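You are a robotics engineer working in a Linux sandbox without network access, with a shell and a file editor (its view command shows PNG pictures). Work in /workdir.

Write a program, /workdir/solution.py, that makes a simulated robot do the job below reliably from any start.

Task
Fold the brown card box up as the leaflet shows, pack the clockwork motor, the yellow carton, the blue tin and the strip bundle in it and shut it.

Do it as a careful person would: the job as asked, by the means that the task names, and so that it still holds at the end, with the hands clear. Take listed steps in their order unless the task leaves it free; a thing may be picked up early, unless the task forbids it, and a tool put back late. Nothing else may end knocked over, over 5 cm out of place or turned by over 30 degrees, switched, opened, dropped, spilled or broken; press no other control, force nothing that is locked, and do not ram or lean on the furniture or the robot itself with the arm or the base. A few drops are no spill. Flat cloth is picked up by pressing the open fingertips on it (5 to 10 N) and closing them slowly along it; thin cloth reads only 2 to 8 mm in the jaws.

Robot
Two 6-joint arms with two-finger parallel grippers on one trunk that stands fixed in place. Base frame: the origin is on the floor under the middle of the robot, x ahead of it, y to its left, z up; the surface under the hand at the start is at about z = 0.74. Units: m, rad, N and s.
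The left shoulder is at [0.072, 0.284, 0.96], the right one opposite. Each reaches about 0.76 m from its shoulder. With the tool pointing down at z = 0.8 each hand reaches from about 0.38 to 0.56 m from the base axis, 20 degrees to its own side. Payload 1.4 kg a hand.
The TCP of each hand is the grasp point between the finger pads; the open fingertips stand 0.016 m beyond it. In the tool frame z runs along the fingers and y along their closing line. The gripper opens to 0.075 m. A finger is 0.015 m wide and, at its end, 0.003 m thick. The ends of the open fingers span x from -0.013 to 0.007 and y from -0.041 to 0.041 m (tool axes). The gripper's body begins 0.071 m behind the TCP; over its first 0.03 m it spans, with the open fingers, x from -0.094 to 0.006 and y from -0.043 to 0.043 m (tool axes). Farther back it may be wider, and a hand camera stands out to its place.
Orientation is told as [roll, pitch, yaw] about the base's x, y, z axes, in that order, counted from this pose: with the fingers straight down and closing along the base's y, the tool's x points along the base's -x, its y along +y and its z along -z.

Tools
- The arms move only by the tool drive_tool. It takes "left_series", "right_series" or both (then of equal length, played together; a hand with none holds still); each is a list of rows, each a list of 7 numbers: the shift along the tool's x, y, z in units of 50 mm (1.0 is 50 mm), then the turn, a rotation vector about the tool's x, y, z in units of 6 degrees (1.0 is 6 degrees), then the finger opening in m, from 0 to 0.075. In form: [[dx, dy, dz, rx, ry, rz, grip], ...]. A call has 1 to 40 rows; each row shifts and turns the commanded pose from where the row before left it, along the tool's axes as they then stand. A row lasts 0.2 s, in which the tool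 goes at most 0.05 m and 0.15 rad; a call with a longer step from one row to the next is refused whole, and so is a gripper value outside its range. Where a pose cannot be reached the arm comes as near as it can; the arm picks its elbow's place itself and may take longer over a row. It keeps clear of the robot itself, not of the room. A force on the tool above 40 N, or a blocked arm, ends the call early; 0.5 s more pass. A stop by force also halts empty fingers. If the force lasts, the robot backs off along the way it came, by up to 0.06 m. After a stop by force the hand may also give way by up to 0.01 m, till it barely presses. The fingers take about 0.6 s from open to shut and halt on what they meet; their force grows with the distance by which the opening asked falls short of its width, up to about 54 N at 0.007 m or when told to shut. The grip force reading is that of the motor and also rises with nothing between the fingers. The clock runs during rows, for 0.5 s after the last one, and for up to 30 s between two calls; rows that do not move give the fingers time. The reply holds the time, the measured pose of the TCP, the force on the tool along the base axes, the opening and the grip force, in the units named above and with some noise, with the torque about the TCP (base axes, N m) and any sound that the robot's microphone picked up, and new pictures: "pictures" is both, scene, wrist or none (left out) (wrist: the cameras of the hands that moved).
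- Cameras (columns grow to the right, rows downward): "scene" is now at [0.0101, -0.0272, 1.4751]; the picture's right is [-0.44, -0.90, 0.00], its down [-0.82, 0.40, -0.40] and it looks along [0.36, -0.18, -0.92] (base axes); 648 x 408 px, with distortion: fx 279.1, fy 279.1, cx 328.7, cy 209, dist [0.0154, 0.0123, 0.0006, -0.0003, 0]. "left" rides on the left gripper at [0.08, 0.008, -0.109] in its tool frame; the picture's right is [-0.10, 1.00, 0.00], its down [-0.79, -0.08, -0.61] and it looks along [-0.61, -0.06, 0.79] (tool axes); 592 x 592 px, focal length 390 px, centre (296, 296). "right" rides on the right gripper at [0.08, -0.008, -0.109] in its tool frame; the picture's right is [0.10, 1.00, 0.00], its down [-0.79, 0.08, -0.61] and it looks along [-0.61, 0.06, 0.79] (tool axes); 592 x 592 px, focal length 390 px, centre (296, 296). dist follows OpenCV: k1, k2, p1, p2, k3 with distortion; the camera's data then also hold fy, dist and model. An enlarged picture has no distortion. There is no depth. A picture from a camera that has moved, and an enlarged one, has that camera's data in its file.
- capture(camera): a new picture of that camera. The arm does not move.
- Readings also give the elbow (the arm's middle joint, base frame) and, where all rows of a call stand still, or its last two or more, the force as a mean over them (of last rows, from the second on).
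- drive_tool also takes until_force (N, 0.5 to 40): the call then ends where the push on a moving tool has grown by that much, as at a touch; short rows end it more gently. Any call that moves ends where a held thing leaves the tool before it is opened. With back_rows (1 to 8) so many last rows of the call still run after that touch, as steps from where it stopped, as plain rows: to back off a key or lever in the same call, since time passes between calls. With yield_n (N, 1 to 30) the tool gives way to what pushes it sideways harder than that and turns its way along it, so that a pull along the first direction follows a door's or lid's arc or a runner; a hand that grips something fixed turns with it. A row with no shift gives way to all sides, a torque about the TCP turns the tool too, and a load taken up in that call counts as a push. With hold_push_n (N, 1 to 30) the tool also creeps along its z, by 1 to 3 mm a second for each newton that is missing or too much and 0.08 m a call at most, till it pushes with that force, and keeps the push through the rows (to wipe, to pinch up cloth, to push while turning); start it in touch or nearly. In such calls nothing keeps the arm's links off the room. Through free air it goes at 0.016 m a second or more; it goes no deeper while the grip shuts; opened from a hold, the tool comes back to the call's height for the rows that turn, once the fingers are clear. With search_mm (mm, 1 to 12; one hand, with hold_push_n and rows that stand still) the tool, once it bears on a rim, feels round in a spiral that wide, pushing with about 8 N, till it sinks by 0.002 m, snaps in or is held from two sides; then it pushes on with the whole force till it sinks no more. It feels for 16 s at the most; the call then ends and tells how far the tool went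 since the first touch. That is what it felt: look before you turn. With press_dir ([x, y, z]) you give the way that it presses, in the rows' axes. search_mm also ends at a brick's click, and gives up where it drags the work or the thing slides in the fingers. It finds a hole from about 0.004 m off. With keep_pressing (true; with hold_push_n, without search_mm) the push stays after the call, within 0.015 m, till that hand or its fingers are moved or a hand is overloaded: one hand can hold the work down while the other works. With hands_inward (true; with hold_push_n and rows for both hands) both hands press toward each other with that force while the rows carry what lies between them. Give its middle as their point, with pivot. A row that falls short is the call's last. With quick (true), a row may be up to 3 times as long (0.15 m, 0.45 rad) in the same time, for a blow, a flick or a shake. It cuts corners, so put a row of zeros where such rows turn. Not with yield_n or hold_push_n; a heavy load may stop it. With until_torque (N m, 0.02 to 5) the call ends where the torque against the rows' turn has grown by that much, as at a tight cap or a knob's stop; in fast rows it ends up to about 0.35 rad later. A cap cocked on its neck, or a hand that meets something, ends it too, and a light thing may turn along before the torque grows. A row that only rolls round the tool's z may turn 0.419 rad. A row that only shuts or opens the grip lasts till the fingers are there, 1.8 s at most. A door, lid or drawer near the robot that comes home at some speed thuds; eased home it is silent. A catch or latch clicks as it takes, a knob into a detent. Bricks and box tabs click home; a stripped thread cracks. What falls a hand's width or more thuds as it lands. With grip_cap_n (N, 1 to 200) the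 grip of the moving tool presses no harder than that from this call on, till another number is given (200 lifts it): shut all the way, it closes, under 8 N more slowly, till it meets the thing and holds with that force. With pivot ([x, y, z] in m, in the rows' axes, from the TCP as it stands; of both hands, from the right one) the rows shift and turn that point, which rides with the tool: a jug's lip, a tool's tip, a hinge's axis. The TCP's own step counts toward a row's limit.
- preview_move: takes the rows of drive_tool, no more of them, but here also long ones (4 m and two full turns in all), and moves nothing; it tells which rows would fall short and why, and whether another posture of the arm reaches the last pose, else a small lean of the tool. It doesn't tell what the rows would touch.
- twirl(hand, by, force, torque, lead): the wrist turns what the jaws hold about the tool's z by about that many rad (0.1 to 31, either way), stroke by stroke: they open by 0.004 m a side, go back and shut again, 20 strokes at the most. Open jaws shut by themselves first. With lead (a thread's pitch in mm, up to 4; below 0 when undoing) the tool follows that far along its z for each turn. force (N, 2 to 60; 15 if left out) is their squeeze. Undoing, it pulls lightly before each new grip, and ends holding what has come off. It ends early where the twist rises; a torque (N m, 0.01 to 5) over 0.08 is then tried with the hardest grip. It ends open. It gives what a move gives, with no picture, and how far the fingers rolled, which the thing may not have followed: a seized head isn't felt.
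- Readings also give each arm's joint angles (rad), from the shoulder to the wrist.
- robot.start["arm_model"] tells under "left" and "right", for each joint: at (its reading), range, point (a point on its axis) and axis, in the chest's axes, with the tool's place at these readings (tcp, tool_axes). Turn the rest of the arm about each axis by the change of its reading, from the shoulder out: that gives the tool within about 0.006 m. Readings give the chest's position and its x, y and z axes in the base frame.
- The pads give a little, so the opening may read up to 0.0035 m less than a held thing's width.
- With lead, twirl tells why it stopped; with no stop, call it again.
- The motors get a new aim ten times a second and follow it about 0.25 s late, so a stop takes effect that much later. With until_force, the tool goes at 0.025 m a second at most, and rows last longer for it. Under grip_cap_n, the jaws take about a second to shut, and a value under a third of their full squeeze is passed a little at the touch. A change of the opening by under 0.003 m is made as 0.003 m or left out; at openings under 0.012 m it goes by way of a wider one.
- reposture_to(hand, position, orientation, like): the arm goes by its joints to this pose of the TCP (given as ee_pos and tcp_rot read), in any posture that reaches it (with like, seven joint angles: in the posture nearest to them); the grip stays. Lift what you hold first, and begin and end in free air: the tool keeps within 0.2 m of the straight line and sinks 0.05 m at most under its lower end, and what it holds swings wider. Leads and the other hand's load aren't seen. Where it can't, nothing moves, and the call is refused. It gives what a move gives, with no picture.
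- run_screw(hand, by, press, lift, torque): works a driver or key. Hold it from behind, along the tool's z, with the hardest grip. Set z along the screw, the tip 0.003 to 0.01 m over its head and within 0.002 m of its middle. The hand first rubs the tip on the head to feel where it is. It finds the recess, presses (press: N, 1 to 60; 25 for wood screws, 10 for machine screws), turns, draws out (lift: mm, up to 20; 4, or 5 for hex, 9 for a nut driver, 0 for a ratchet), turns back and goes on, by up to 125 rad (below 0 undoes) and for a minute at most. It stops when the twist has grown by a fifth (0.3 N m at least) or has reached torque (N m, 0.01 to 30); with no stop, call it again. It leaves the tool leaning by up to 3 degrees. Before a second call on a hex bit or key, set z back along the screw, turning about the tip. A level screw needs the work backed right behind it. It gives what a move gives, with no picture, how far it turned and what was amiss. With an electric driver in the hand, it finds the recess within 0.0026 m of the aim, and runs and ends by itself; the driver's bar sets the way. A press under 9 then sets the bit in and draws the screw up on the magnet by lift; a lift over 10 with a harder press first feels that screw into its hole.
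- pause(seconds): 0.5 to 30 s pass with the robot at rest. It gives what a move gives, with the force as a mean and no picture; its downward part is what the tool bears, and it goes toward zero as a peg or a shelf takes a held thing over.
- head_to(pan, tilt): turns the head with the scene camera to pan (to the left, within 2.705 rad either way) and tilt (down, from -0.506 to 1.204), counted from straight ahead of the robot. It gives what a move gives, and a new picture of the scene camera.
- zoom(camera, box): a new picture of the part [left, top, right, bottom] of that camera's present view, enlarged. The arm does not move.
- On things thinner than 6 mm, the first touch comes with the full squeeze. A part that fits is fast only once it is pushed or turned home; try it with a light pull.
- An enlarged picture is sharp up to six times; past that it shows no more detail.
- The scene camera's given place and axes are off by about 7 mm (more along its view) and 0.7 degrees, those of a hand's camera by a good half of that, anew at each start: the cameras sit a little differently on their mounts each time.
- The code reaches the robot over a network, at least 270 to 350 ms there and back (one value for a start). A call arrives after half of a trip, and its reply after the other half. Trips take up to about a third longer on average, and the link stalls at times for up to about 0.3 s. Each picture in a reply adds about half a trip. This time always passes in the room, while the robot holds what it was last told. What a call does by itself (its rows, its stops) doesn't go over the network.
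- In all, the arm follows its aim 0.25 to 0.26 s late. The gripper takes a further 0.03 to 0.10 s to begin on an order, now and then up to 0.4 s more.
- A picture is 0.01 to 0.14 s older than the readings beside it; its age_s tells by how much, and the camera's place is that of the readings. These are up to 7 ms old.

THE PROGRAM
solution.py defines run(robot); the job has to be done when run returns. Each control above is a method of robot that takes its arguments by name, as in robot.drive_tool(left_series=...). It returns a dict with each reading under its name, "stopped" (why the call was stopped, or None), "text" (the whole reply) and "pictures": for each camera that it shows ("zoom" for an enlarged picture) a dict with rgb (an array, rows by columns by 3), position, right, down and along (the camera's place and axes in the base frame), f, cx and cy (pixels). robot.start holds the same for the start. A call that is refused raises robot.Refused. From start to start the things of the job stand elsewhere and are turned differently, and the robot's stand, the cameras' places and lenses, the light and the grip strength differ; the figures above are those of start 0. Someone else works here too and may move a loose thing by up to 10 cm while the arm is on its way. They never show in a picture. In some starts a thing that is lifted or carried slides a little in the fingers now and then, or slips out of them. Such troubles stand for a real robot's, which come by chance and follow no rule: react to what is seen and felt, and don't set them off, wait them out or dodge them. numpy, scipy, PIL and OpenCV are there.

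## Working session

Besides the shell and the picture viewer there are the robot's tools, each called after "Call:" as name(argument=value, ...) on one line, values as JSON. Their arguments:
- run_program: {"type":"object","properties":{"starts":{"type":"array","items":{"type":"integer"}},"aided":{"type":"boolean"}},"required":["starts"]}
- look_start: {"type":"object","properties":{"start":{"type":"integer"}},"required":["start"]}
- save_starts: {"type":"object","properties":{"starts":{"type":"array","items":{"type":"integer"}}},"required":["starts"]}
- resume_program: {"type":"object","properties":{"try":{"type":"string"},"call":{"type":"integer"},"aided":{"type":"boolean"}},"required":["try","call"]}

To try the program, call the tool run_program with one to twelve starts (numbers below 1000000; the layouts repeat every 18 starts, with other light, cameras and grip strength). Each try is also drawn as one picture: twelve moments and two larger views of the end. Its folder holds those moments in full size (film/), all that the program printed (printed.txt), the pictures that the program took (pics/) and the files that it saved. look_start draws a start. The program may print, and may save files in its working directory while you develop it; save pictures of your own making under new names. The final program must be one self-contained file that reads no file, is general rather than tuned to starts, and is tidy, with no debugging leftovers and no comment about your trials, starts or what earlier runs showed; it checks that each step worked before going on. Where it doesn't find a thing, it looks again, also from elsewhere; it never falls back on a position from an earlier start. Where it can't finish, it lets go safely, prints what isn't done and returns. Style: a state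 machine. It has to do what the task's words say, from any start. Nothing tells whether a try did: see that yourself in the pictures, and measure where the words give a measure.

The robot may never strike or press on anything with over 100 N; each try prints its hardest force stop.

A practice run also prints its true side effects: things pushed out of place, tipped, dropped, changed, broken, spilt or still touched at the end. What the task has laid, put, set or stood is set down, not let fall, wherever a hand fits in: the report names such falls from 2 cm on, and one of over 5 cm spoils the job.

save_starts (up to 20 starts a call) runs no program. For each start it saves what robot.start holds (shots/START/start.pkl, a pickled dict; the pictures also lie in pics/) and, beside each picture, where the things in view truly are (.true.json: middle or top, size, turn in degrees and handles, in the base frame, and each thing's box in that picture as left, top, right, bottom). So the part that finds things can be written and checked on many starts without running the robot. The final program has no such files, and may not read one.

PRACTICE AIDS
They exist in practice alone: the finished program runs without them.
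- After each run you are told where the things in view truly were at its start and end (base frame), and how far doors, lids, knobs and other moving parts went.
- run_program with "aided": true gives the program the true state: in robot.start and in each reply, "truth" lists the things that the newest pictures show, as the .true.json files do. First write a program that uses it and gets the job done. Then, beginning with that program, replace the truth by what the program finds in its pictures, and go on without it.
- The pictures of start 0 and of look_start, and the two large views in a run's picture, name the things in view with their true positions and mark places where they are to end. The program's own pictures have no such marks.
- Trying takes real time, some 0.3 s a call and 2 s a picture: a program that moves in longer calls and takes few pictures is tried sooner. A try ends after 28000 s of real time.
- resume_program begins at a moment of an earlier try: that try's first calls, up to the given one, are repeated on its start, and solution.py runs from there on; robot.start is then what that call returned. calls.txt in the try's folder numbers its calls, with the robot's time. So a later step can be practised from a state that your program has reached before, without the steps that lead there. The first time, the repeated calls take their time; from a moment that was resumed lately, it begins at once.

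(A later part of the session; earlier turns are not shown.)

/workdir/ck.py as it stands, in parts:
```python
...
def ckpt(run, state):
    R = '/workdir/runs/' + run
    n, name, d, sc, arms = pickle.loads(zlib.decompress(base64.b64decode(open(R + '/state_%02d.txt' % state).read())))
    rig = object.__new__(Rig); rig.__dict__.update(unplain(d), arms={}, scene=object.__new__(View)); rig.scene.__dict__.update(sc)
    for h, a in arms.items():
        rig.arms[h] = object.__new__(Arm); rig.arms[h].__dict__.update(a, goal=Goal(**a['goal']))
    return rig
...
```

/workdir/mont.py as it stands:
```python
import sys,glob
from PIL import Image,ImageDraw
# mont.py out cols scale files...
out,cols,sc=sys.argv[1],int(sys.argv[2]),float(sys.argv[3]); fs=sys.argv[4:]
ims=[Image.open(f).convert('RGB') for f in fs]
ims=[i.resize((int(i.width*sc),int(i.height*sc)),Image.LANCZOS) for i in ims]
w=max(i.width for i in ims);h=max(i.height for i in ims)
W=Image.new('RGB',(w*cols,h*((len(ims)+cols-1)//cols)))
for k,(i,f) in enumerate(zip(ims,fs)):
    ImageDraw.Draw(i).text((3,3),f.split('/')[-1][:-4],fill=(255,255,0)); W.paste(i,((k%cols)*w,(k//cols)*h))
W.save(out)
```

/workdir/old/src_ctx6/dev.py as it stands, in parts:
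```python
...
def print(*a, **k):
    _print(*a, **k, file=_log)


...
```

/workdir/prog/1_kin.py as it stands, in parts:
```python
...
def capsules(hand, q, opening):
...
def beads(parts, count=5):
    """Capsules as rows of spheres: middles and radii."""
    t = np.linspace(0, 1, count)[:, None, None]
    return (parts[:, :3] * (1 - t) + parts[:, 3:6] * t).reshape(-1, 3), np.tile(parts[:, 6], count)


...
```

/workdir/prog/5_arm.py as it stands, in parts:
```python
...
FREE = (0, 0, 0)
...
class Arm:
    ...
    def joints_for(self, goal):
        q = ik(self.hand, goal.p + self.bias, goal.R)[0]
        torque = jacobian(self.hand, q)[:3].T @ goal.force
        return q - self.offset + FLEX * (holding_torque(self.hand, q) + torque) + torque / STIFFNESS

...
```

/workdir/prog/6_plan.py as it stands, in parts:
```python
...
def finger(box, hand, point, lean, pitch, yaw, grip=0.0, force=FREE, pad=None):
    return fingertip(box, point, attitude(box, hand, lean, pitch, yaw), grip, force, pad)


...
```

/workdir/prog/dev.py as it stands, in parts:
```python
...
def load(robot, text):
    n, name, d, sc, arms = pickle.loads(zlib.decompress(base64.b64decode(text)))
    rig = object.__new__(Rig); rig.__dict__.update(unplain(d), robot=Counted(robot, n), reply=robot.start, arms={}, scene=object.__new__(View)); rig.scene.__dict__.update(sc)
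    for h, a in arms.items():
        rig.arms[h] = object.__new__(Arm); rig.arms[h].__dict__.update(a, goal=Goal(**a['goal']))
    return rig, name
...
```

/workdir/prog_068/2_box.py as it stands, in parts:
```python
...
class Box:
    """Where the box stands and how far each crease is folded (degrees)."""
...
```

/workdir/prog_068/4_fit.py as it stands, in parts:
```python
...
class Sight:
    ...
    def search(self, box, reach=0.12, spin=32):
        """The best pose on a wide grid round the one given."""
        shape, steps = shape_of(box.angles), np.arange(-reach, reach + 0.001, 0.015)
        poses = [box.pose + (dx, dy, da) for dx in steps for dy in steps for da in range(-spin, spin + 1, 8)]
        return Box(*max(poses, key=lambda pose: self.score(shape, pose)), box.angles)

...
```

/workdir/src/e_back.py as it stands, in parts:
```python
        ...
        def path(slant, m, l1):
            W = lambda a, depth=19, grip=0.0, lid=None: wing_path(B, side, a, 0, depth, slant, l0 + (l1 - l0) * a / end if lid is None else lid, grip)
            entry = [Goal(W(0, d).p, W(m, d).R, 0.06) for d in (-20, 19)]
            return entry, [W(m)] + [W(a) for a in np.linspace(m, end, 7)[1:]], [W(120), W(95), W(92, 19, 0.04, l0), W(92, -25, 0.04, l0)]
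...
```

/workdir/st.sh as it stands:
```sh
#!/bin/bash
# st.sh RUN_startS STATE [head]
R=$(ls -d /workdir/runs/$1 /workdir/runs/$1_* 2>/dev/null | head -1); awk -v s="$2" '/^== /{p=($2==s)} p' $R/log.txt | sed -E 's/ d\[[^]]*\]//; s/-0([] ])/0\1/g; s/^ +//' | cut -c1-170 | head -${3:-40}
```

View /workdir/pics/a.png

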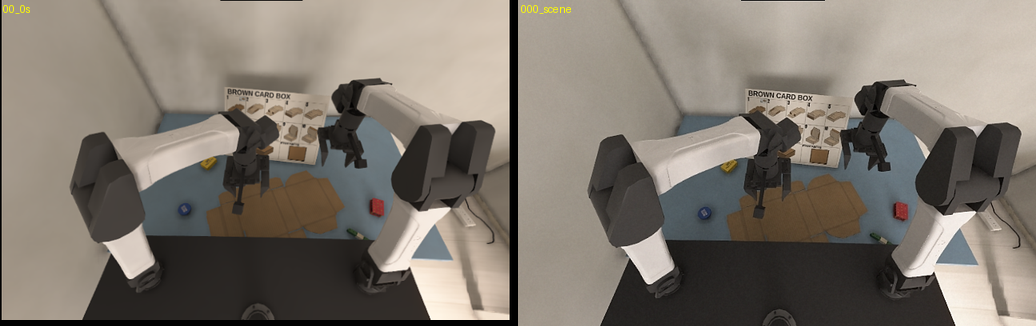

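```bash
cd /workdir && ls runs/073_start21/pics/*.png | xargs -n1 basename | tr '\n' ' ' | tail -c 420; echo; sed -n '460,466p;488,492p' runs/073_start21/calls.txt | cut -c1-120
```

```text
_zoom.png 462_left.png 464_left.png 475_zoom.png 476_scene.png 477_zoom.png 478_zoom.png 479_scene.png 480_zoom.png 482_left.png 493_zoom.png 494_scene.png 495_zoom.png 496_zoom.png 497_scene.png 498_zoom.png 500_right.png 502_right.png 513_zoom.png 514_scene.png 515_zoom.png 516_zoom.png 519_zoom.png 542_zoom.png 546_zoom.png 569_zoom.png 573_zoom.png 596_zoom.png 597_zoom.png 598_zoom.png 605_zoom.png 610_zoom.png 
460 1046.5 s reposture_to
461 1046.8 s zoom
462 1048.1 s capture
463 1048.6 s zoom
464 1049.2 s zoom
465 1053.2 s drive_tool
466 1054.8 s drive_tool
488 1102.1 s drive_tool
489 1103.1 s reposture_to
490 1103.4 s zoom
491 1107.3 s drive_tool
492 1108.9 s drive_tool
```

```bash
cd /workdir && python3 mont.py pics/a.png 2 1.0 runs/073_start21/pics/516_zoom.png runs/073_start21/pics/542_zoom.png; python3 -c "
from PIL import Image
print(Image.open('/workdir/pics/a.png').size)"
```

```text
(1296, 411)
```

View /workdir/pics/a.png

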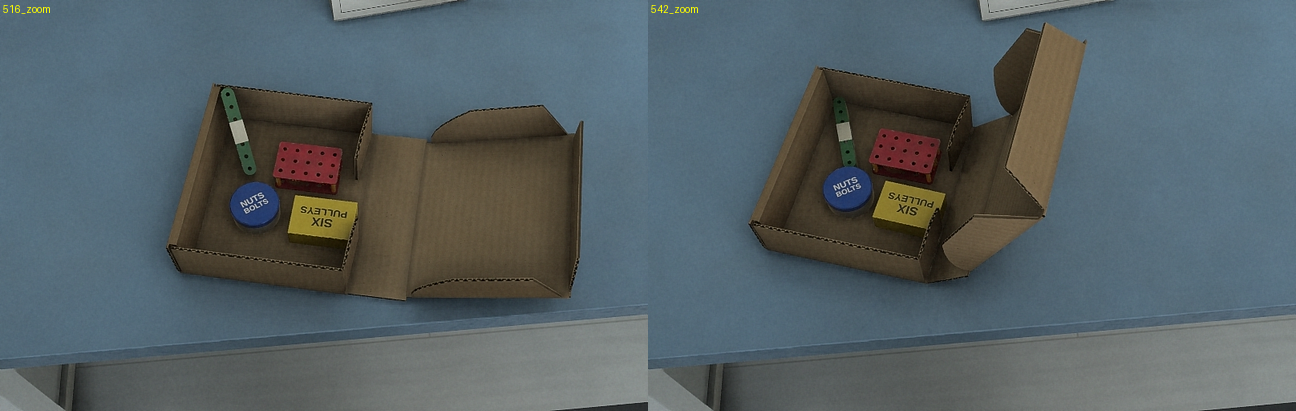

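```bash
cd /workdir && ./st.sh 073_start31 1 48; echo; ./st.sh 073_start34 21 26
```

```text
== 1 raise the near side call 36 t62
room: edge 0.150 wall 0.53 leaflet [0.55, -0.01, 10.5] {'motor': [265.0, -442.0, 147.0], 'carton': [444.0, 253.0, 11.0], 'tin': [308.0, 331.0, 23.0], 'bundle': [187.0, -4
look 37 [297.  17. 192.] NS0 FS0 m0 | -1 1 0 
choose slide [25, 0, 90] 53 0.0s
choose slide [25, 0, 90] 58 0.0s
~ 38 l[-1 -41 97]e[-1 0 2]F[0 1 -2] | -1 1 0 
. 39 l[1 -41 29]e[1 0 3]F[0 1 -3] | -1 1 0 
~ 40 r[1 197 97]e[1 1 2]F[0 0 -2] | -1 1 0 
. 41 r[-1 196 26]e[-1 1 1]F[0 0 -1] | -1 1 0 
. 43 l[1 -42 8]e[1 -1 3]F[0 1 -12] r[0 196 10]e[0 1 5]F[-1 -1 -12] | -1 1 0 
. 44 l[-48 -15 8]e[30 -19 3]F[-6 4 -15] r[-27 231 9]e[4 -3 4]F[-4 3 -11] | -40 27 -4 
. 45 l[-79 0 8]e[29 -21 3]F[-6 5 -14] r[-37 244 9]e[-4 6 4]F[-3 1 -11] | -60 38 -6 
. 46 l[-83 2 8]e[23 -21 3]F[-5 5 -14] r[-39 243 9]e[-12 14 4]F[-2 0 -10] | -62 40 -7 
. 47 l[-83 3 8]e[18 -20 3]F[-5 5 -14] r[-39 242 9]e[-21 21 4]F[-1 -1 -9] | -62 40 -7 
. 48 l[-83 3 8]e[12 -20 3]F[-4 5 -14] r[-40 241 9]e[-31 28 4]F[0 -2 -6] | -62 40 -7 
. 49 l[-83 3 8]e[7 -18 3]F[-4 5 -13] r[-39 240 9]e[-40 34 4]F[2 -3 -4] | -62 40 -7 
. 50 l[-81 2 96]e[2 -1 -3]F[0 0 1] r[-37 240 96]e[2 0 -3]F[0 0 1] | -62 40 -7 
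~ 51 l[21 -366 289]e[-1 1 -1]F[0 0 1] | -2 3 3 
s l 1 -1 -1 -> 1 0 -1
~ 53 r[46 431 288]e[-1 -2 -2]F[0 0 1] | -2 3 3 
s r 1 2 -2 -> 0 1 -1
look 55 [366.  -8. 185.]  m0 | 0 0 0 
choose slide [25, 0, 90] 58 0.0s
choose slide [25, 0, 90] 58 0.0s
~ 56 l[-1 -41 96]e[-1 -1 1]F[0 0 -1] | 0 0 0 
. 57 l[-2 -40 28]e[-2 1 3]F[0 0 -1] | 0 0 0 
~ 58 r[-1 197 96]e[-1 1 1]F[0 0 -1] | 0 0 0 
. 59 r[-2 196 26]e[-2 1 1]F[0 0 0] | 0 0 0 
. 61 l[-1 -41 9]e[-1 -1 4]F[0 1 -11] r[-3 196 9]e[-3 1 4]F[-1 -1 -11] | 0 0 0 
. 62 l[0 -43 9]e[12 -5 3]F[-4 2 -12] r[-4 197 9]e[-11 0 4]F[3 0 -9] | 0 0 0 
. 63 l[0 -43 8]e[26 -10 3]F[-5 2 -13] r[-5 197 10]e[-20 -1 4]F[4 1 -8] | 0 0 0 
. 64 l[-2 -42 9]e[37 -14 4]F[-6 2 -14] r[-2 198 9]e[-26 -2 4]F[4 1 -6] | -1 2 0 
. 65 l[-9 -40 9]e[42 -15 4]F[-6 3 -15] r[3 199 10]e[-27 -1 5]F[4 1 -6] | -3 3 -2 
. 66 l[-16 -39 9]e[40 -15 4]F[-6 3 -14] r[5 199 10]e[-26 1 5]F[4 1 -7] | -6 4 -3 
. 67 l[-16 -38 95]e[0 0 -3]F[0 -1 1] r[8 199 97]e[3 0 -3]F[0 0 1] | -6 4 -3 
~ 68 l[37 -370 288]e[-2 0 -2]F[0 0 1] | 1 2 1 
s l 2 0 -2 -> 1 -1 -1
~ 70 r[48 429 288]e[-1 0 -2]F[0 0 1] | 1 2 1 
s r 1 0 -2 -> 1 0 -2
look 72 [373. -12. 181.]  m0 | 1 0 1 
!choose arrange:rbody@11 [28] -1 0.1s
choose arrange [0, 25, 0, 90] 17 0.1s
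~ 73 l[-118 2 96]e[2 -3 1]F[0 0 0] | 1 0 1 
. 74 l[-122 6 24]e[-2 2 4]F[0 0 -1] | 1 0 1 
. 76 l[-122 3 12]e[-2 -1 7]F[1 1 -17] | 1 0 1 
. 77 l[-120 4 12]e[0 0 7]F[3 1 -17] | 1 0 1 
~ 78 r[119 15 88]e[-2 0 2]F[0 -1 -1]o69.9 | 1 0 1 
. 79 r[121 15 18]e[-1 0 2]F[0 -1 -2]o69.9 | 1 0 1 

== 21 pack the strip bundle call 518 t1158
look 519 [428.  32. 169.] BW0 LID16 m0 | 2 0 0 LID12
pack right [ 197. -360.   54.] ([0.198, -0.368, 0.748], -123.0) (0, 24, 8) 36 -34 150 room 7 8 0.2s
~ 522 r[154 431 79]e[0 -1 0]F[0 1 -1]o45.7 | 2 0 0 
!pack right [ 187. -372.   57.] ([0.198, -0.368, 0.748], -123.0) (0, 24, 0) 42 -28 135 room -4 7 0.2s
~ 524 r[161 446 77]e[0 -1 -1]F[0 0 0]o45.7 | 2 0 0 
. 526 r[160 446 61]e[0 0 0]F[0 0 0]o45.7 | 2 0 0 
# right hand out of reach, approached as far as the arm can: row 2 (row 2: the arm would meet the robot's body; short by 0.006 m and 0.0 rad)
!FAIL pack the strip bundle a move was cut short: out of reach
. 527 r[152 426 135]e[2 3 -1]F[0 -2 2]o65.9 | 2 0 0 
~ 528 r[6 481 289]e[0 -2 -1]F[0 0 0]o65.9 | 2 0 0 
s r 1 1 -1 -> 0 1 -1
look 530 [428.  32. 169.] BW0 LID16 m0 | 2 0 0 LID12
pack right [ 199. -356.   54.] ([0.198, -0.368, 0.748], -123.0) (0, 24, 8) 36 -34 150 room 9 8 0.2s
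~ 533 r[153 428 78]e[0 -1 0]F[0 0 0]o43.9 | 2 0 0 
!pack right [ 189. -371.   56.] ([0.198, -0.368, 0.748], -123.0) (0, 24, 0) 42 -28 135 room -2 7 0.1s
~ 535 r[160 445 78]e[1 -1 0]F[0 0 0]o43.9 | 2 0 0 
. 537 r[160 445 53]e[0 0 0]F[0 0 0]o43.9 | 2 0 0 
# right hand out of reach, approached as far as the arm can: row 3 (row 3: the arm would meet the robot's body; short by 0.01 m and 0.0 rad)
!FAIL pack the strip bundle a move was cut short: out of reach
. 538 r[152 424 127]e[2 2 -1]F[0 -1 2]o63.7 | 2 0 0 
~ 539 r[7 482 289]e[1 -1 -1]F[0 0 0]o63.7 | 2 0 0 
s r -1 1 -1 -> -1 1 -0
look 541 [428.  32. 169.] BW0 LID16 m0 | 2 0 0 LID12
pack right [ 200. -355.   57.] ([0.198, -0.368, 0.748], -123.0) (0, 24, 8) 36 -34 150 room 9 8 0.2s
~ 544 r[151 427 78]e[0 0 0]F[0 0 0]o43.9 | 2 0 0 
```

```bash
cd /workdir && ./st.sh 073_start27 22 200 | grep -vE '^\. [0-9]+ l\[.*r\[' | tail -42 | cut -c1-150; grep room: runs/073_start27/log.txt
```

```text
. 544 r[1 37 114]e[1 15 -3]F[-2 -6 -4] | 2 -3 0 NBE94 BW91 LID39
. 545 r[1 38 114]e[1 38 9]F[-3 -11 -10] | 2 -3 0 FBE99 NBE98
. 546 l[12 -84 113]e[17 6 8]F[-4 0 -2] | -3 -31 4 
!FAIL shut the lid the flap does not go in
. 556 l[14 -90 113]e[0 0 0]F[0 0 0] | -8 -48 4 FBE97 FL74
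# left hand out of reach, approached as far as the arm can: row 6 (row 6: joint 4 at its end (1 is at the shoulder); short by 0.011 m and 0.0 rad)
. 557 l[13 -91 114]e[0 0 0]F[0 0 0] | -8 -48 4 
# left hand out of reach, approached as far as the arm can: row 3 (row 3: joint 4 at its end (1 is at the shoulder); short by 0.016 m and 0.0 rad)
. 558 l[16 -92 119]e[0 0 0]F[0 0 0] | -8 -48 4 FL70
# left hand out of reach, approached as far as the arm can: row 3 (row 3: joint 4 at its end (1 is at the shoulder); short by 0.016 m and 0.0 rad)
. 559 r[20 19 176]e[0 4 -4]F[0 0 0] | -8 -48 4 LID34
~ 560 r[-42 638 290]e[-2 1 0]F[0 0 0] | -8 -48 4 BW44 LID21
s r 2 -2 0 -> 0 0 -1
look 562 [511. 223. 167.] BW48 LID16 m0 | 2 1 0 BW44 LID21
!choose arrange:rplay@7 [12, 25] -23 0.1s
choose arrange [22] 8 0.0s
~ 563 l[2 -89 97]e[3 11 6]F[3 -1 1] | 2 1 0 
. 564 l[13 -82 56]e[17 20 42]F[-2 0 -7] | 2 1 0 
. 566 l[6 -80 55]e[28 26 53]F[0 1 -20] | 2 1 0 
~ 567 r[-6 335 122]e[-2 2 -1]F[0 0 0] | 2 1 0 
. 568 r[-6 319 14]e[-2 0 4]F[0 -1 -1] | 2 1 0 
. 569 r[0 47 119]e[0 -2 0]F[1 0 0] | 2 1 0 BW88 LID36
. 570 r[20 52 103]e[20 32 -13]F[1 2 0] | 2 1 0 LID41
. 571 r[29 59 96]e[0 0 0]F[0 0 0] | 2 1 0 
# the left forearm leant on something, up to 6 N
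# stopped in row 4 (left hand): the force on the tool passed its limit at 130 N (the readings are from after the stop); the commanded pose is now the 
!FAIL shut the lid a move was cut short: stopped in row 4 (left hand): the force on the tool passed its limit at 130 N (the readings are from after th
. 572 l[13 -99 3]e[0 0 0]F[0 0 0] | 2 1 0 
!ODD left [0. 0. 0.] [1.3, -14.2, -14.4]
# left hand out of reach, approached as far as the arm can: row 6 (row 6: joint 4 at its end (1 is at the shoulder); short by 0.01 m and 0.0 rad)
. 573 l[13 -99 4]e[0 0 0]F[0 0 0] | 2 1 0 
!ODD left [0. 0. 0.] [3.1, -15.8, -16.2]
# left hand out of reach, approached as far as the arm can: row 3 (row 3: joint 4 at its end (1 is at the shoulder); short by 0.01 m and 0.0 rad)
. 574 l[15 -99 4]e[0 0 0]F[0 0 0] | 2 1 0 
!ODD left [0. 0. 0.] [0.1, -18.4, -18.2]
# left hand out of reach, approached as far as the arm can: row 3 (row 3: joint 4 at its end (1 is at the shoulder); short by 0.01 m and 0.0 rad)
. 575 r[41 87 164]e[0 -1 -2]F[0 0 0] | 2 1 0 LID32
!ODD left [ 0.1 -0.  -0.1] [3.4, -15.5, -14.6]
~ 576 r[26 685 287]e[-2 -2 -3]F[0 0 2] | 2 1 0 BW44 LID22
!ODD left [ 0.1 -0.  -0.1] [2.7, -16.0, -16.1]
s r 2 1 -3 -> 0 0 -1
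look 578 [511. 223. 167.] BW40 LID28 m0 | 3 1 0 BW44 LID22
  room: edge 0.150 wall 0.48 leaflet [0.605, -0.025, -1.5] {'motor': [547.0, -397.0, 72.0], 'carton': [347.0, 219.0, 68.0], 'tin': [262.0, 187.0, 72.0], 'bundle': [324.0, -536.0, 108.0]}
  !choose make_room:rplay@0 [14, 30, 70] -37 0.1s
```

```bash
cd /workdir && ./st.sh 073_start31 1 400 | sed -n '49,64p'; ./st.sh 073_start31 1 400 | grep -E '^(look|!|#)' | cut -c1-150 | tail -22; echo; ./st.sh 073_start34 1 400 | grep -E '^(look|!|#)' | cut -c1-150; ./st.sh 073_start18 1 400 | grep -E '^(look|!|#)' | cut -c1-150;  ./st.sh 073_start26 1 400 | grep -E '^(look|!|#)' | cut -c1-150
```

```text
. 80 r[123 17 14]e[1 2 5]F[-2 -4 -10]o69.9 | 1 0 1 
bias right 7.4
. 81 r[115 18 5]e[4 3 1]F[-8 -2 -4]o70.5 | 1 0 0 
. 82 r[74 24 139]e[7 8 -8]F[-10 -1 -4]o70.7 | -14 0 0/32 FS32 NS9 FW2 BW10
. 83 r[125 15 41]e[-1 -1 2]F[0 0 -1]o69.9 | 1 1 1/1 FS1 NS1 BW-0
. 84 r[125 15 34]e[0 0 0]F[0 0 0]o69.9 | 1 1 1/1 
# right hand out of reach, approached as far as the arm can: row 2 (row 2: the arm would meet the robot's body; short by 0.007 m and 0.0 rad)
!FAIL raise the near side a move was cut short: out of reach
. 85 l[-119 -23 80]e[1 -2 -6]F[0 0 1] | 1 1 1 FS7
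~ 86 l[37 -373 291]e[-2 -1 1]F[0 0 -1] | 1 1 1 
s l 2 1 1 -> 1 0 -0
. 88 r[137 44 102]e[2 1 -4]F[1 1 3]o75.0 | 1 1 1 
~ 89 r[50 425 290]e[3 -2 0]F[0 0 0]o75.0 | 1 1 1 
s r -3 2 0 -> 0 1 0
look 91 [373. -12. 181.] NS6 FS3 m0 | 1 1 1 
choose arrange:rbody@11 [35] 3 0.1s
look 37 [297.  17. 192.] NS0 FS0 m0 | -1 1 0 
look 55 [366.  -8. 185.]  m0 | 0 0 0 
look 72 [373. -12. 181.]  m0 | 1 0 1 
!choose arrange:rbody@11 [28] -1 0.1s
# right hand out of reach, approached as far as the arm can: row 2 (row 2: the arm would meet the robot's body; short by 0.007 m and 0.0 rad)
!FAIL raise the near side a move was cut short: out of reach
look 91 [373. -12. 181.] NS6 FS3 m0 | 1 1 1 
# right hand out of reach, approached as far as the arm can: row 4 (row 4: the arm would meet the robot's body; short by 0.005 m and 0.0 rad)
!FAIL raise the near side a move was cut short: out of reach
look 114 [374. -13. 181.] NS7 FS4 m0 | 0 -1 0 
# right hand out of reach, approached as far as the arm can: row 3 (row 3: the arm would meet the robot's body; short by 0.006 m and 0.0 rad)
!FAIL raise the near side a move was cut short: out of reach
look 138 [374. -13. 181.] NS7 FS4 m0 | 0 -1 0 
# right hand out of reach, approached as far as the arm can: row 4 (row 4: the arm would meet the robot's body; short by 0.008 m and 0.0 rad)
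!FAIL raise the near side a move was cut short: out of reach
look 162 [374. -12. 181.] NS7 FS3 m0 | 0 0 1 
# right hand out of reach, approached as far as the arm can: row 3 (row 3: the arm would meet the robot's body; short by 0.004 m and 0.0 rad)
!FAIL raise the near side a move was cut short: out of reach
look 185 [374. -11. 181.] NS6 FS4 m0 | 0 1 1 

look 37 [267.  -6. 198.] NS0 FS0 m0 | -1 1 0 
look 55 [355. -10. 184.]  m0 | 0 -1 1 
look 69 [366. -12. 179.]  m0 | 1 0 1 
look 85 [371. -10. 177.]  m0 | 0 1 1 
!choose arrange:rbody@11 [28] -2 0.1s
# right hand out of reach, approached as far as the arm can: row 2 (row 2: the arm would meet the robot's body; short by 0.008 m and 0.0 rad)
!FAIL raise the near side a move was cut short: out of reach
look 105 [375. -13. 177.] NS2 FS0 m0 | 2 -1 1 
look 129 [379.  -6. 178.] NS68 FS17 m0 | 0 0 0 
look 37 [ 297. -152.  205.] NS0 FS0 m0 | -1 0 0 NS0
look 55 [ 355. -113.  189.]  m0 | 0 1 0 
look 73 [ 367. -111.  184.]  m0 | 1 2 0 
look 88 [ 377. -111.  182.]  m0 | 1 1 0 
look 112 [ 384. -111.  182.] NS66 FS17 m0 | 1 0 0 
look 37 [345. -31. 188.] NS8 FS0 m0 | 0 1 0 
look 55 [383. -33. 183.]  m0 | 1 2 0 
look 79 [388. -29. 184.] NS68 FS14 m0 | 2 1 0 
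```

```bash
cd /workdir && ls shots | tr '\n' ' '; ls shots/13/ shots/13/pics; python3 -c "
import json
for t in json.load(open('shots/13/pics/000_scene.true.json')): print(str(t)[:230])" | grep -v 'card box [a-z]' | head; cat dry.py | head -70; grep -n "SIZES =" -A3 prog/3_see.py
```

```text
0 1 10 11 12 13 14 15 16 17 2 3 4 5 6 7 8 9 shots/13/:
pics
start.pkl

shots/13/pics:
000_left.json
000_left.png
000_left.true.json
000_right.json
000_right.png
000_right.true.json
000_scene.json
000_scene.png
000_scene.true.json
time_s
things
"""kinematic dry run of the whole program on saved layouts: dry.py LAYOUT..."""
import os, sys, pickle, json, numpy as np
SRC = open('/workdir/solution.py').read()
def one(s):
    os.makedirs(f'/tmp/dry{s}', exist_ok=True); os.chdir(f'/tmp/dry{s}'); G = {}; exec(SRC, G); Box = G['Box']; log = G['log']
    st = pickle.load(open(f'/workdir/shots/{s}/start.pkl', 'rb')); T = {}
    for cam in ('left', 'right', 'scene'):
        d = json.load(open(f'/workdir/shots/{s}/pics/000_{cam}.true.json')); T |= {t['name']: t for t in (d if isinstance(d, list) else d.get('things', d.get('truth', [])))}
    class Robot:
        start = st; n = 0; t = 0; truth = []
        class Refused(Exception): pass
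        def __getattr__(self, name):
            def f(**k):
                self.n += 1; self.t += 0.9 + 0.2 * max([len(v) for kk, v in k.items() if 'series' in kk] or [0])
                r = {'stopped': None, 'text': '', 't': 0, 'pictures': {}}
                for h, a in rig.arms.items():
                    p, R = G['fk'](h, G['ik'](h, np.maximum(a.goal.p - 1e-4, [-9, -9, 0.741]) + a.bias, a.goal.R)[0] - a.offset + a.sag)[:2]
                    r[h + '_ee_pos'] = p - 0.016 * R[:, 2]; r[h + '_tcp_rot'] = G['Rot'].from_matrix(R @ G['DOWN']).as_euler('xyz'); r[h + '_opening'] = max(a.goal.grip, 0.008); r[h + '_joint angles'] = [0] * 7
                rig.clicks += 1
                return r
            return f
    rig = G['Rig'](Robot()); b = T['brown card box']
    rig.leaflet = G['find_leaflet'](rig.scene, rig.hidden(rig.scene))
    if s == 11: rig.leaflet = Box(0.66, -0.08, 0)
    rig.box = Box(*b['centre'][:2], b['yaw'] % 360)
    dflt = {'clockwork motor': (.6, -.5, 0), 'blue tin': (.55, .25, 0), 'strip bundle': (.4, -.45, 0)}
    rig.things = {n: Box(*T[n]['centre'][:2], T[n]['yaw']) if n in T else Box(*dflt[n]) for n in G['SIZES']}
    G['look'] = lambda rig, *g: rig.box.angles; G['log'] = log; G['check_unmoved'] = lambda rig: None
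    G['find_thing'] = lambda rig, n: rig.things[n]; G['Rig'].hand_view = lambda *a: None; G['Arm'].true_view = lambda *a: None
    G['measure_thing'] = lambda v, n, p: (rig.things[n], 1.0); G['save'] = lambda *a: None
    pp = G['plan_packing']; sd = G['set_down']; cur = []
    def plan(rig, hand, name, thing): r = pp(rig, hand, name, thing); cur[:] = name, r[1]; return r
    def set_down(*a): sd(*a); rig.things[cur[0]] = cur[1]
    G['plan_packing'] = plan; G['set_down'] = set_down
    P = G['Rig'].plan
    def checked(self, tracks, pace, spin):
        rows = P(self, tracks, pace, spin); worst = {}
        n = len(next(iter(rows.values())))
        for k in range(0, n, 2):
            at = {h: rows[h][k] if h in rows else self.arms[h].goal for h in G['HANDS']}; C = {}
            for h, g in at.items():
                q = self.arms[h].joints_for(g); C[h] = G['capsules'](h, q, g.grip)
                if h not in rows: continue
                lies = G['capsules'](h, G['ik'](h, g.p, g.R)[0], g.grip); m, r = G['beads'](lies[2:])
                lim = np.minimum(q - G['Q_LOW'], G['Q_HIGH'] - q)
                for key, v in (('J%d' % (lim.argmin() + 1), 0.15 * lim.min()), ('reach', 0.15 * G['ik'](h, g.p, g.R)[1] + 0.001), ('body', G['body_clearance'](C[h]) + 0.004), ('leaf', (G['leaflet_distance'](self, m) - r).min()), ('wall', self.wall + .02 - (m[:, 1] + r).max())):
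                    worst[h[0] + key] = min(worst.get(h[0] + key, 1), v)
            worst['gap'] = min(worst.get('gap', 1), G['clearance'](C['left'], C['right']) - 0.003)
        bad = {k: round(v * 1000) for k, v in worst.items() if v < 0}
        if bad: log('  !!', bad, 'call', self.robot.n + 1)
        return rows
    G['Rig'].plan = checked
    for h in G['HANDS']: G['park'](rig, h)
    try: G['work'](rig, 'raise the near side')
    except Exception:
        import traceback; log('  !EXC', traceback.format_exc()[-700:])
    out = []; state = ''; poses = {}
    for l in open('log.txt'):
        if l.startswith('=='): state = l.split()[1]
        elif '!' in l[:4] and ('make_room' not in l or '[0.' in l): out.append(state + ':' + ' '.join(l.split()).replace("'", '').replace('choose ', '')[:int(os.environ.get('W', 110))])
        elif 'make_room' in l and '[0.' in l: out.append(state + 'T' + l.split('make_room')[1].strip())
    return '%d t%.0f n%d %s\n   ' % (s, rig.robot.t, rig.robot.n, poses) + '\n   '.join(out)
if __name__ == '__main__':
    from multiprocessing import Pool
    with Pool(2) as p:
        for r in p.imap(one, [int(a) for a in sys.argv[1:]] or range(18)): print(r)
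192:SIZES = {'clockwork motor': (64, 42, 22), 'yellow carton': (62, 42, 22), 'blue tin': (47, 47, 22), 'strip bundle': (89, 13, 17)}
193-
194-
195-def colour_of(name, rgb):
```

```bash
cd /workdir && cat > /tmp/q1.py <<'E'
import sys; sys.path.insert(0,'/workdir')
from ck import *
def which(parts):
    out=[]
    for i,c in enumerate(parts):
        if i<2: continue
        m,r=beads(c[None],9); g=m[:,::2]-(0.165,0.878)
        d=(np.linalg.norm(np.maximum(g,0),axis=1)+np.minimum(g.max(1),0)-r); k=d.argmin(); out.append((round(d[k]*1000),i,(m[k]*1000).round().tolist()))
    return sorted(out)[:3]
for run,pose in (('073_start31',(0.373,-0.012,181)),('073_start34',(0.371,-0.010,177))):
    rig=ckpt(run,1); box=Box(*pose); arm=rig.arms['right']; arm.bias[2]=0.007
    print(np.degrees(arm.offset))
    for lean in (28,35,42):
      for pitch in (11,7):
        for x,z in ((160,30),(156,-1),):
            g=finger(box,'right',(x,20,z),lean,pitch,90,0.07,FREE,X)
            print(lean,pitch,x,z,which(capsules('right',arm.joints_for(g),0.07)))
E
python3 /tmp/q1.py; ./st.sh 073_start31 1 400 | grep -B2 '^#' | grep -E '^\.' | cut -c1-60;  ./st.sh 073_start31 1 400 | grep 'arrange:r'; python3 -c "
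import json
for t in json.load(open('shots/13/pics/000_scene.true.json'))['things']: print(str(t)[:230])" | grep -v 'card box [a-z]' | head
```

```text
[-2.128 -1.258 -0.276  2.228 -0.32   0.282]
28 11 160 30 [(5, 12, [176.0, -3.0, 879.0]), (12, 10, [183.0, -57.0, 842.0]), (13, 7, [188.0, -66.0, 870.0])]
28 11 156 -1 [(1, 6, [174.0, -4.0, 885.0]), (8, 12, [179.0, -3.0, 848.0]), (15, 10, [186.0, -58.0, 811.0])]
28 7 160 30 [(12, 12, [183.0, -3.0, 881.0]), (16, 10, [187.0, -57.0, 843.0]), (20, 7, [195.0, -66.0, 871.0])]
28 7 156 -1 [(11, 6, [184.0, -3.0, 886.0]), (16, 12, [187.0, -3.0, 850.0]), (20, 10, [191.0, -58.0, 812.0])]
35 11 160 30 [(5, 12, [176.0, -17.0, 882.0]), (13, 10, [184.0, -66.0, 838.0]), (15, 7, [190.0, -78.0, 865.0])]
35 11 156 -1 [(3, 6, [175.0, -22.0, 887.0]), (8, 12, [179.0, -17.0, 851.0]), (17, 10, [188.0, -67.0, 807.0])]
35 7 160 30 [(13, 12, [183.0, -17.0, 883.0]), (18, 10, [189.0, -66.0, 839.0]), (21, 7, [196.0, -78.0, 866.0])]
35 7 156 -1 [(12, 6, [185.0, -21.0, 889.0]), (16, 12, [187.0, -17.0, 852.0]), (21, 10, [192.0, -67.0, 808.0])]
42 11 160 30 [(6, 12, [176.0, -31.0, 883.0]), (14, 10, [185.0, -74.0, 833.0]), (17, 7, [192.0, -90.0, 859.0])]
42 11 156 -1 [(4, 6, [175.0, -40.0, 887.0]), (9, 12, [180.0, -31.0, 851.0]), (18, 10, [189.0, -75.0, 802.0])]
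42 7 160 30 [(14, 12, [184.0, -31.0, 884.0]), (19, 10, [190.0, -74.0, 834.0]), (23, 7, [198.0, -89.0, 860.0])]
42 7 156 -1 [(13, 6, [185.0, -40.0, 889.0]), (16, 12, [187.0, -31.0, 853.0]), (22, 10, [193.0, -75.0, 803.0])]
[-1.823 -0.601 -0.22   1.672  0.124  0.876]
28 11 160 30 [(4, 12, [174.0, 11.0, 883.0]), (6, 10, [177.0, -43.0, 845.0]), (7, 7, [182.0, -53.0, 873.0])]
28 11 156 -1 [(3, 6, [173.0, 11.0, 888.0]), (7, 12, [178.0, 11.0, 851.0]), (10, 10, [181.0, -43.0, 814.0])]
28 7 160 30 [(11, 10, [182.0, -43.0, 846.0]), (11, 12, [181.0, 11.0, 884.0]), (14, 7, [189.0, -53.0, 874.0])]
28 7 156 -1 [(11, 6, [183.0, 11.0, 890.0]), (14, 12, [185.0, 11.0, 853.0]), (15, 10, [186.0, -44.0, 815.0])]
35 11 160 30 [(5, 12, [173.0, -2.0, 885.0]), (7, 10, [178.0, -52.0, 841.0]), (8, 7, [183.0, -64.0, 868.0])]
35 11 156 -1 [(4, 6, [172.0, -7.0, 890.0]), (6, 12, [177.0, -3.0, 854.0]), (11, 10, [182.0, -52.0, 810.0])]
35 7 160 30 [(12, 10, [183.0, -52.0, 842.0]), (12, 12, [181.0, -3.0, 887.0]), (15, 7, [190.0, -65.0, 869.0])]
35 7 156 -1 [(12, 6, [182.0, -8.0, 892.0]), (14, 12, [185.0, -3.0, 855.0]), (16, 10, [187.0, -52.0, 811.0])]
42 11 160 30 [(5, 12, [173.0, -16.0, 885.0]), (8, 10, [179.0, -60.0, 836.0]), (10, 7, [185.0, -76.0, 861.0])]
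42 11 156 -1 [(3, 6, [172.0, -26.0, 890.0]), (6, 12, [177.0, -17.0, 854.0]), (12, 10, [183.0, -61.0, 805.0])]
42 7 160 30 [(12, 10, [183.0, -60.0, 837.0]), (12, 12, [180.0, -17.0, 887.0]), (16, 7, [191.0, -76.0, 862.0])]
42 7 156 -1 [(11, 6, [182.0, -26.0, 892.0]), (13, 12, [184.0, -17.0, 856.0]), (16, 10, [187.0, -61.0, 806.0])]
. 83 r[125 15 41]e[-1 -1 2]F[0 0 -1]o69.9 | 1 1 1/1 FS1 NS1 
. 84 r[125 15 34]e[0 0 0]F[0 0 0]o69.9 | 1 1 1/1 
. 106 r[126 16 42]e[-1 0 2]F[-1 -2 -3]o69.0 | 0 0 1/1 FS1 NS
. 107 r[121 15 15]e[0 0 0]F[0 0 0]o69.0 | 0 0 1/1 
. 130 r[126 16 42]e[0 0 2]F[-1 -2 -3]o69.0 | 0 -1 1/1 FS1 NS
. 131 r[124 15 25]e[0 0 0]F[0 0 0]o69.0 | 0 -1 1/1 
. 154 r[127 16 41]e[0 0 1]F[-1 -1 -2]o69.0 | 0 -1 1/1 FS1 NS
. 155 r[123 15 20]e[0 0 0]F[0 0 0]o69.0 | 0 -1 1/1 
. 177 r[126 16 41]e[0 0 2]F[-1 -1 -2]o69.0 | 0 0 1/1 FS1 NS1
. 178 r[123 15 22]e[0 0 0]F[0 0 0]o69.0 | 0 0 1/1 
!choose arrange:rbody@11 [28] -1 0.1s
choose arrange:rbody@11 [35] 3 0.1s
{'name': 'brown card box', 'centre': [0.294, 0.02, 0.741], 'size': [0.183, 0.163, 0.003], 'yaw': -167.0, 'tilt': 0, 'foot_top_z': [0.74, 0.743], 'box': [269, 181, 345, 257]}
{'name': 'clockwork motor', 'centre': [0.274, -0.438, 0.751], 'size': [0.064, 0.042, 0.022], 'yaw': -30.0, 'tilt': 0, 'foot_top_z': [0.74, 0.762], 'box': [458, 192, 481, 219]}
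{'name': 'yellow carton', 'centre': [0.433, 0.264, 0.751], 'size': [0.062, 0.042, 0.022], 'yaw': -171.0, 'tilt': 0, 'foot_top_z': [0.74, 0.762], 'box': [207, 169, 226, 194]}
{'name': 'blue tin', 'centre': [0.311, 0.328, 0.751], 'size': [0.047, 0.047, 0.022], 'yaw': 4.0, 'tilt': 0, 'foot_top_z': [0.74, 0.762], 'box': [181, 214, 202, 233]}
```

```bash
cd /workdir && ./st.sh 073_start21 21 18; ./st.sh 073_start34 19 16;  ./st.sh 073_start34 18 14; ./st.sh 073_start26 18 30 | head -12; ./st.sh 073_start28 18 30 | head -12
```

```text
== 21 pack the strip bundle call 443 t1008
look 444 [430.  41. 165.] BW5 LID12 m0 | 1 2 0 LID16
!pack right [ 413. -439.   28.] ([0.406, -0.441, 0.748], -151.0) (0, -24, 0) -36 -34 210 room 61 0 0.3s
~ 447 r[-106 471 79]e[-1 1 3]F[-1 0 -2]o45.6 | 1 2 0 
!pack right [ 385. -444.   30.] ([0.406, -0.441, 0.748], -151.0) (0, -24, 0) -36 -34 210 room 61 0 0.3s
~ 449 r[-80 481 74]e[-1 -1 -2]F[0 0 1]o45.6 | 1 2 0 
. 451 r[-83 480 8]e[-1 0 2]F[0 0 -1]o45.6 | 1 2 0 
. 452 r[-82 479 6]e[-1 -1 0]F[0 0 0]o12.4 | 1 2 0 
. 453 r[-76 478 70]e[5 -3 -5]F[0 0 2]o12.4 | 1 2 0 
~ 454 r[-29 -31 87]e[5 2 -7]F[0 0 1]o12.4 | 1 2 0 
. 455 r[-35 -32 23]e[-1 1 2]F[0 0 -1]o12.7 | -1 -2 2 
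. 456 r[-35 -32 17]e[-1 1 10]F[-1 -1 -4]o12.7 | -1 -2 2 
. 457 r[-35 -33 12]e[-1 0 3]F[0 0 -1]o22.7 | -1 -2 2 
. 458 r[-34 -30 92]e[0 3 -7]F[1 0 1]o22.7 | -1 -2 2 
~ 459 r[-29 490 290]e[-2 -1 0]F[0 0 0]o22.7 | -1 -2 2 
s r 2 0 0 -> 2 -1 -0
look 461 [432.  44. 167.] BW1 LID16 m0 | 1 2 0 LID16
== 19 pack the yellow carton call 482 t1090
look 483 [428.  32. 169.] BW0 LID16 m0 | 2 0 0 LID12
pack left [515. 224. 142.] ([0.507, 0.234, 0.751], -34.0) (180, 0, 0) -38 -29 255 room 15 11 0.4s
~ 486 l[-45 -206 75]e[1 0 1]F[0 0 0]o74.2 | 2 0 0 
. 488 l[-45 -208 7]e[-2 1 3]F[0 0 -1]o74.2 | 2 0 0 
. 489 l[-43 -208 4]e[0 1 0]F[0 0 0]o41.4 | 2 0 0 
. 490 l[-42 -208 68]e[1 1 -6]F[0 0 2]o41.4 | 2 0 0 
~ 491 l[-38 -31 91]e[1 0 -1]F[0 0 0]o41.4 | 2 0 0 
. 492 l[-41 -31 28]e[-1 0 9]F[0 0 -2]o41.4 | 2 0 0 
. 493 l[-41 -33 19]e[-2 -1 14]F[-1 0 -5]o41.4 | 2 0 0 
. 494 l[-40 -32 11]e[-1 -1 4]F[0 0 -1]o52.6 | 2 0 0 
. 495 l[-38 -33 93]e[2 -2 -4]F[0 0 1]o52.6 | 2 0 0 
~ 496 l[157 -303 291]e[-3 0 1]F[0 0 0]o52.6 | 2 0 0 
s l 3 0 1 -> 3 0 1
look 498 [428.  32. 169.] BW0 LID16 m0 | 2 0 0 LID12
== 18 pack the clockwork motor call 464 t1057
look 465 [428.  32. 169.] BW0 LID16 m0 | 2 0 0 LID12
pack right [ 300. -469.  160.] ([0.311, -0.465, 0.751], -18.0) (180, 0, 0) -31 40 90 room 22 15 0.5s
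~ 468 r[32 514 76]e[-1 -2 2]F[0 0 -1]o74.2 | 2 0 0 
. 470 r[34 522 6]e[0 -1 2]F[0 0 -1]o74.2 | 2 0 0 
. 471 r[35 522 4]e[1 -1 0]F[0 0 0]o41.8 | 2 0 0 
. 472 r[37 521 69]e[2 -1 -5]F[0 0 3]o41.8 | 2 0 0 
~ 473 r[-31 41 88]e[0 -2 -4]F[0 0 1]o41.8 | 2 0 0 
. 474 r[-30 43 17]e[1 0 -2]F[0 0 0]o41.8 | 2 0 0 
. 475 r[-28 42 7]e[3 -1 2]F[0 0 -2]o41.8 | 2 0 0 
. 476 r[-30 43 5]e[1 0 -2]F[0 0 0]o51.8 | 2 0 0 
. 477 r[-32 44 98]e[-1 1 1]F[0 0 0]o51.8 | 2 0 0 
~ 478 r[5 484 289]e[-1 1 -1]F[0 0 1]o51.8 | 2 0 0 
s r 1 -1 -1 -> 1 -1 -1
== 18 pack the clockwork motor call 422 t973
look 423 [420.  37. 160.] BW8 LID8 m0 | -1 1 0 LID11
pack right [ 421. -524.   76.] ([0.425, -0.527, 0.751], 76.0) (0, 0, 0) -31 40 270 room 40 14 0.4s
~ 426 r[-191 532 77]e[-1 1 3]F[0 0 -1]o74.2 | -1 1 0 
. 428 r[-190 537 6]e[0 0 2]F[0 0 -1]o74.2 | -1 1 0 
. 429 r[-189 538 3]e[1 1 -1]F[0 0 0] | -1 1 0 
. 430 r[-187 537 72]e[3 0 -2]F[0 0 0] | -1 1 0 
. 431 r[-187 537 72]e[3 0 -2]F[0 0 1] | -1 1 0 
!FAIL pack the clockwork motor the jaws did not get the clockwork motor
. 432 r[-188 536 148]e[0 -1 -3]F[0 0 1] | -1 1 0 
~ 433 r[-76 479 290]e[-1 0 0]F[0 0 0] | -1 1 0 
s r 1 0 0 -> 1 -1 -0
== 18 pack the clockwork motor call 390 t912
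look 391 [420.  13. 161.] BW8 LID6 m0 | 1 -3 0 LID8
pack right [ 594. -451.   60.] ([0.601, -0.448, 0.751], 62.0) (180, 0, 8) 39 36 75 room 38 19 0.3s
~ 394 r[-316 379 76]e[1 1 2]F[0 0 -1]o73.8 | 1 -3 0 
. 396 r[-323 377 8]e[0 1 4]F[0 0 -1]o73.8 | 1 -3 0 
. 397 r[-322 377 4]e[1 1 0]F[0 0 0] | 1 -3 0 
. 398 r[-324 377 74]e[-1 1 0]F[0 0 0] | 1 -3 0 
. 399 r[-324 377 75]e[-1 1 1]F[0 0 0] | 1 -3 0 
!FAIL pack the clockwork motor the jaws did not get the clockwork motor
. 400 r[-308 376 146]e[7 0 -8]F[1 0 1] | 1 -3 0 
~ 401 r[-63 459 288]e[0 2 -2]F[0 0 1] | 1 -3 0 
s r -1 -1 -2 -> 0 -1 -1
```

```bash
cd /workdir && F=""; for s in 18 20 22 24 25 26 27 28 33 34; do n=$(grep '^== 22' runs/073_start$s/log.txt | head -1); f=$(python3 - <<E
import re,glob,os
log=open('runs/073_start$s/log.txt').read()
calls=[l.split() for l in open('runs/073_start$s/calls.txt')]
m=re.search(r'^== 22 .* call (\d+)',log,re.M) or re.search(r'^== 21 .* call (\d+)',log,re.M)
fs=sorted(glob.glob('runs/073_start$s/pics/*_zoom.png'))
z=[int(c[0]) for c in calls if len(c)>3 and c[3]=='zoom']
k=[i for i,c in enumerate(z) if c>int(m[1])][0]
print(fs[k])
E
); F="$F $f"; done; python3 mont.py pics/a.png 4 0.7 $F; echo $F
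```

```text
runs/073_start18/pics/595_zoom.png runs/073_start20/pics/501_zoom.png runs/073_start22/pics/516_zoom.png runs/073_start24/pics/541_zoom.png runs/073_start25/pics/520_zoom.png runs/073_start26/pics/560_zoom.png runs/073_start27/pics/519_zoom.png runs/073_start28/pics/529_zoom.png runs/073_start33/pics/533_zoom.png runs/073_start34/pics/574_zoom.png
```

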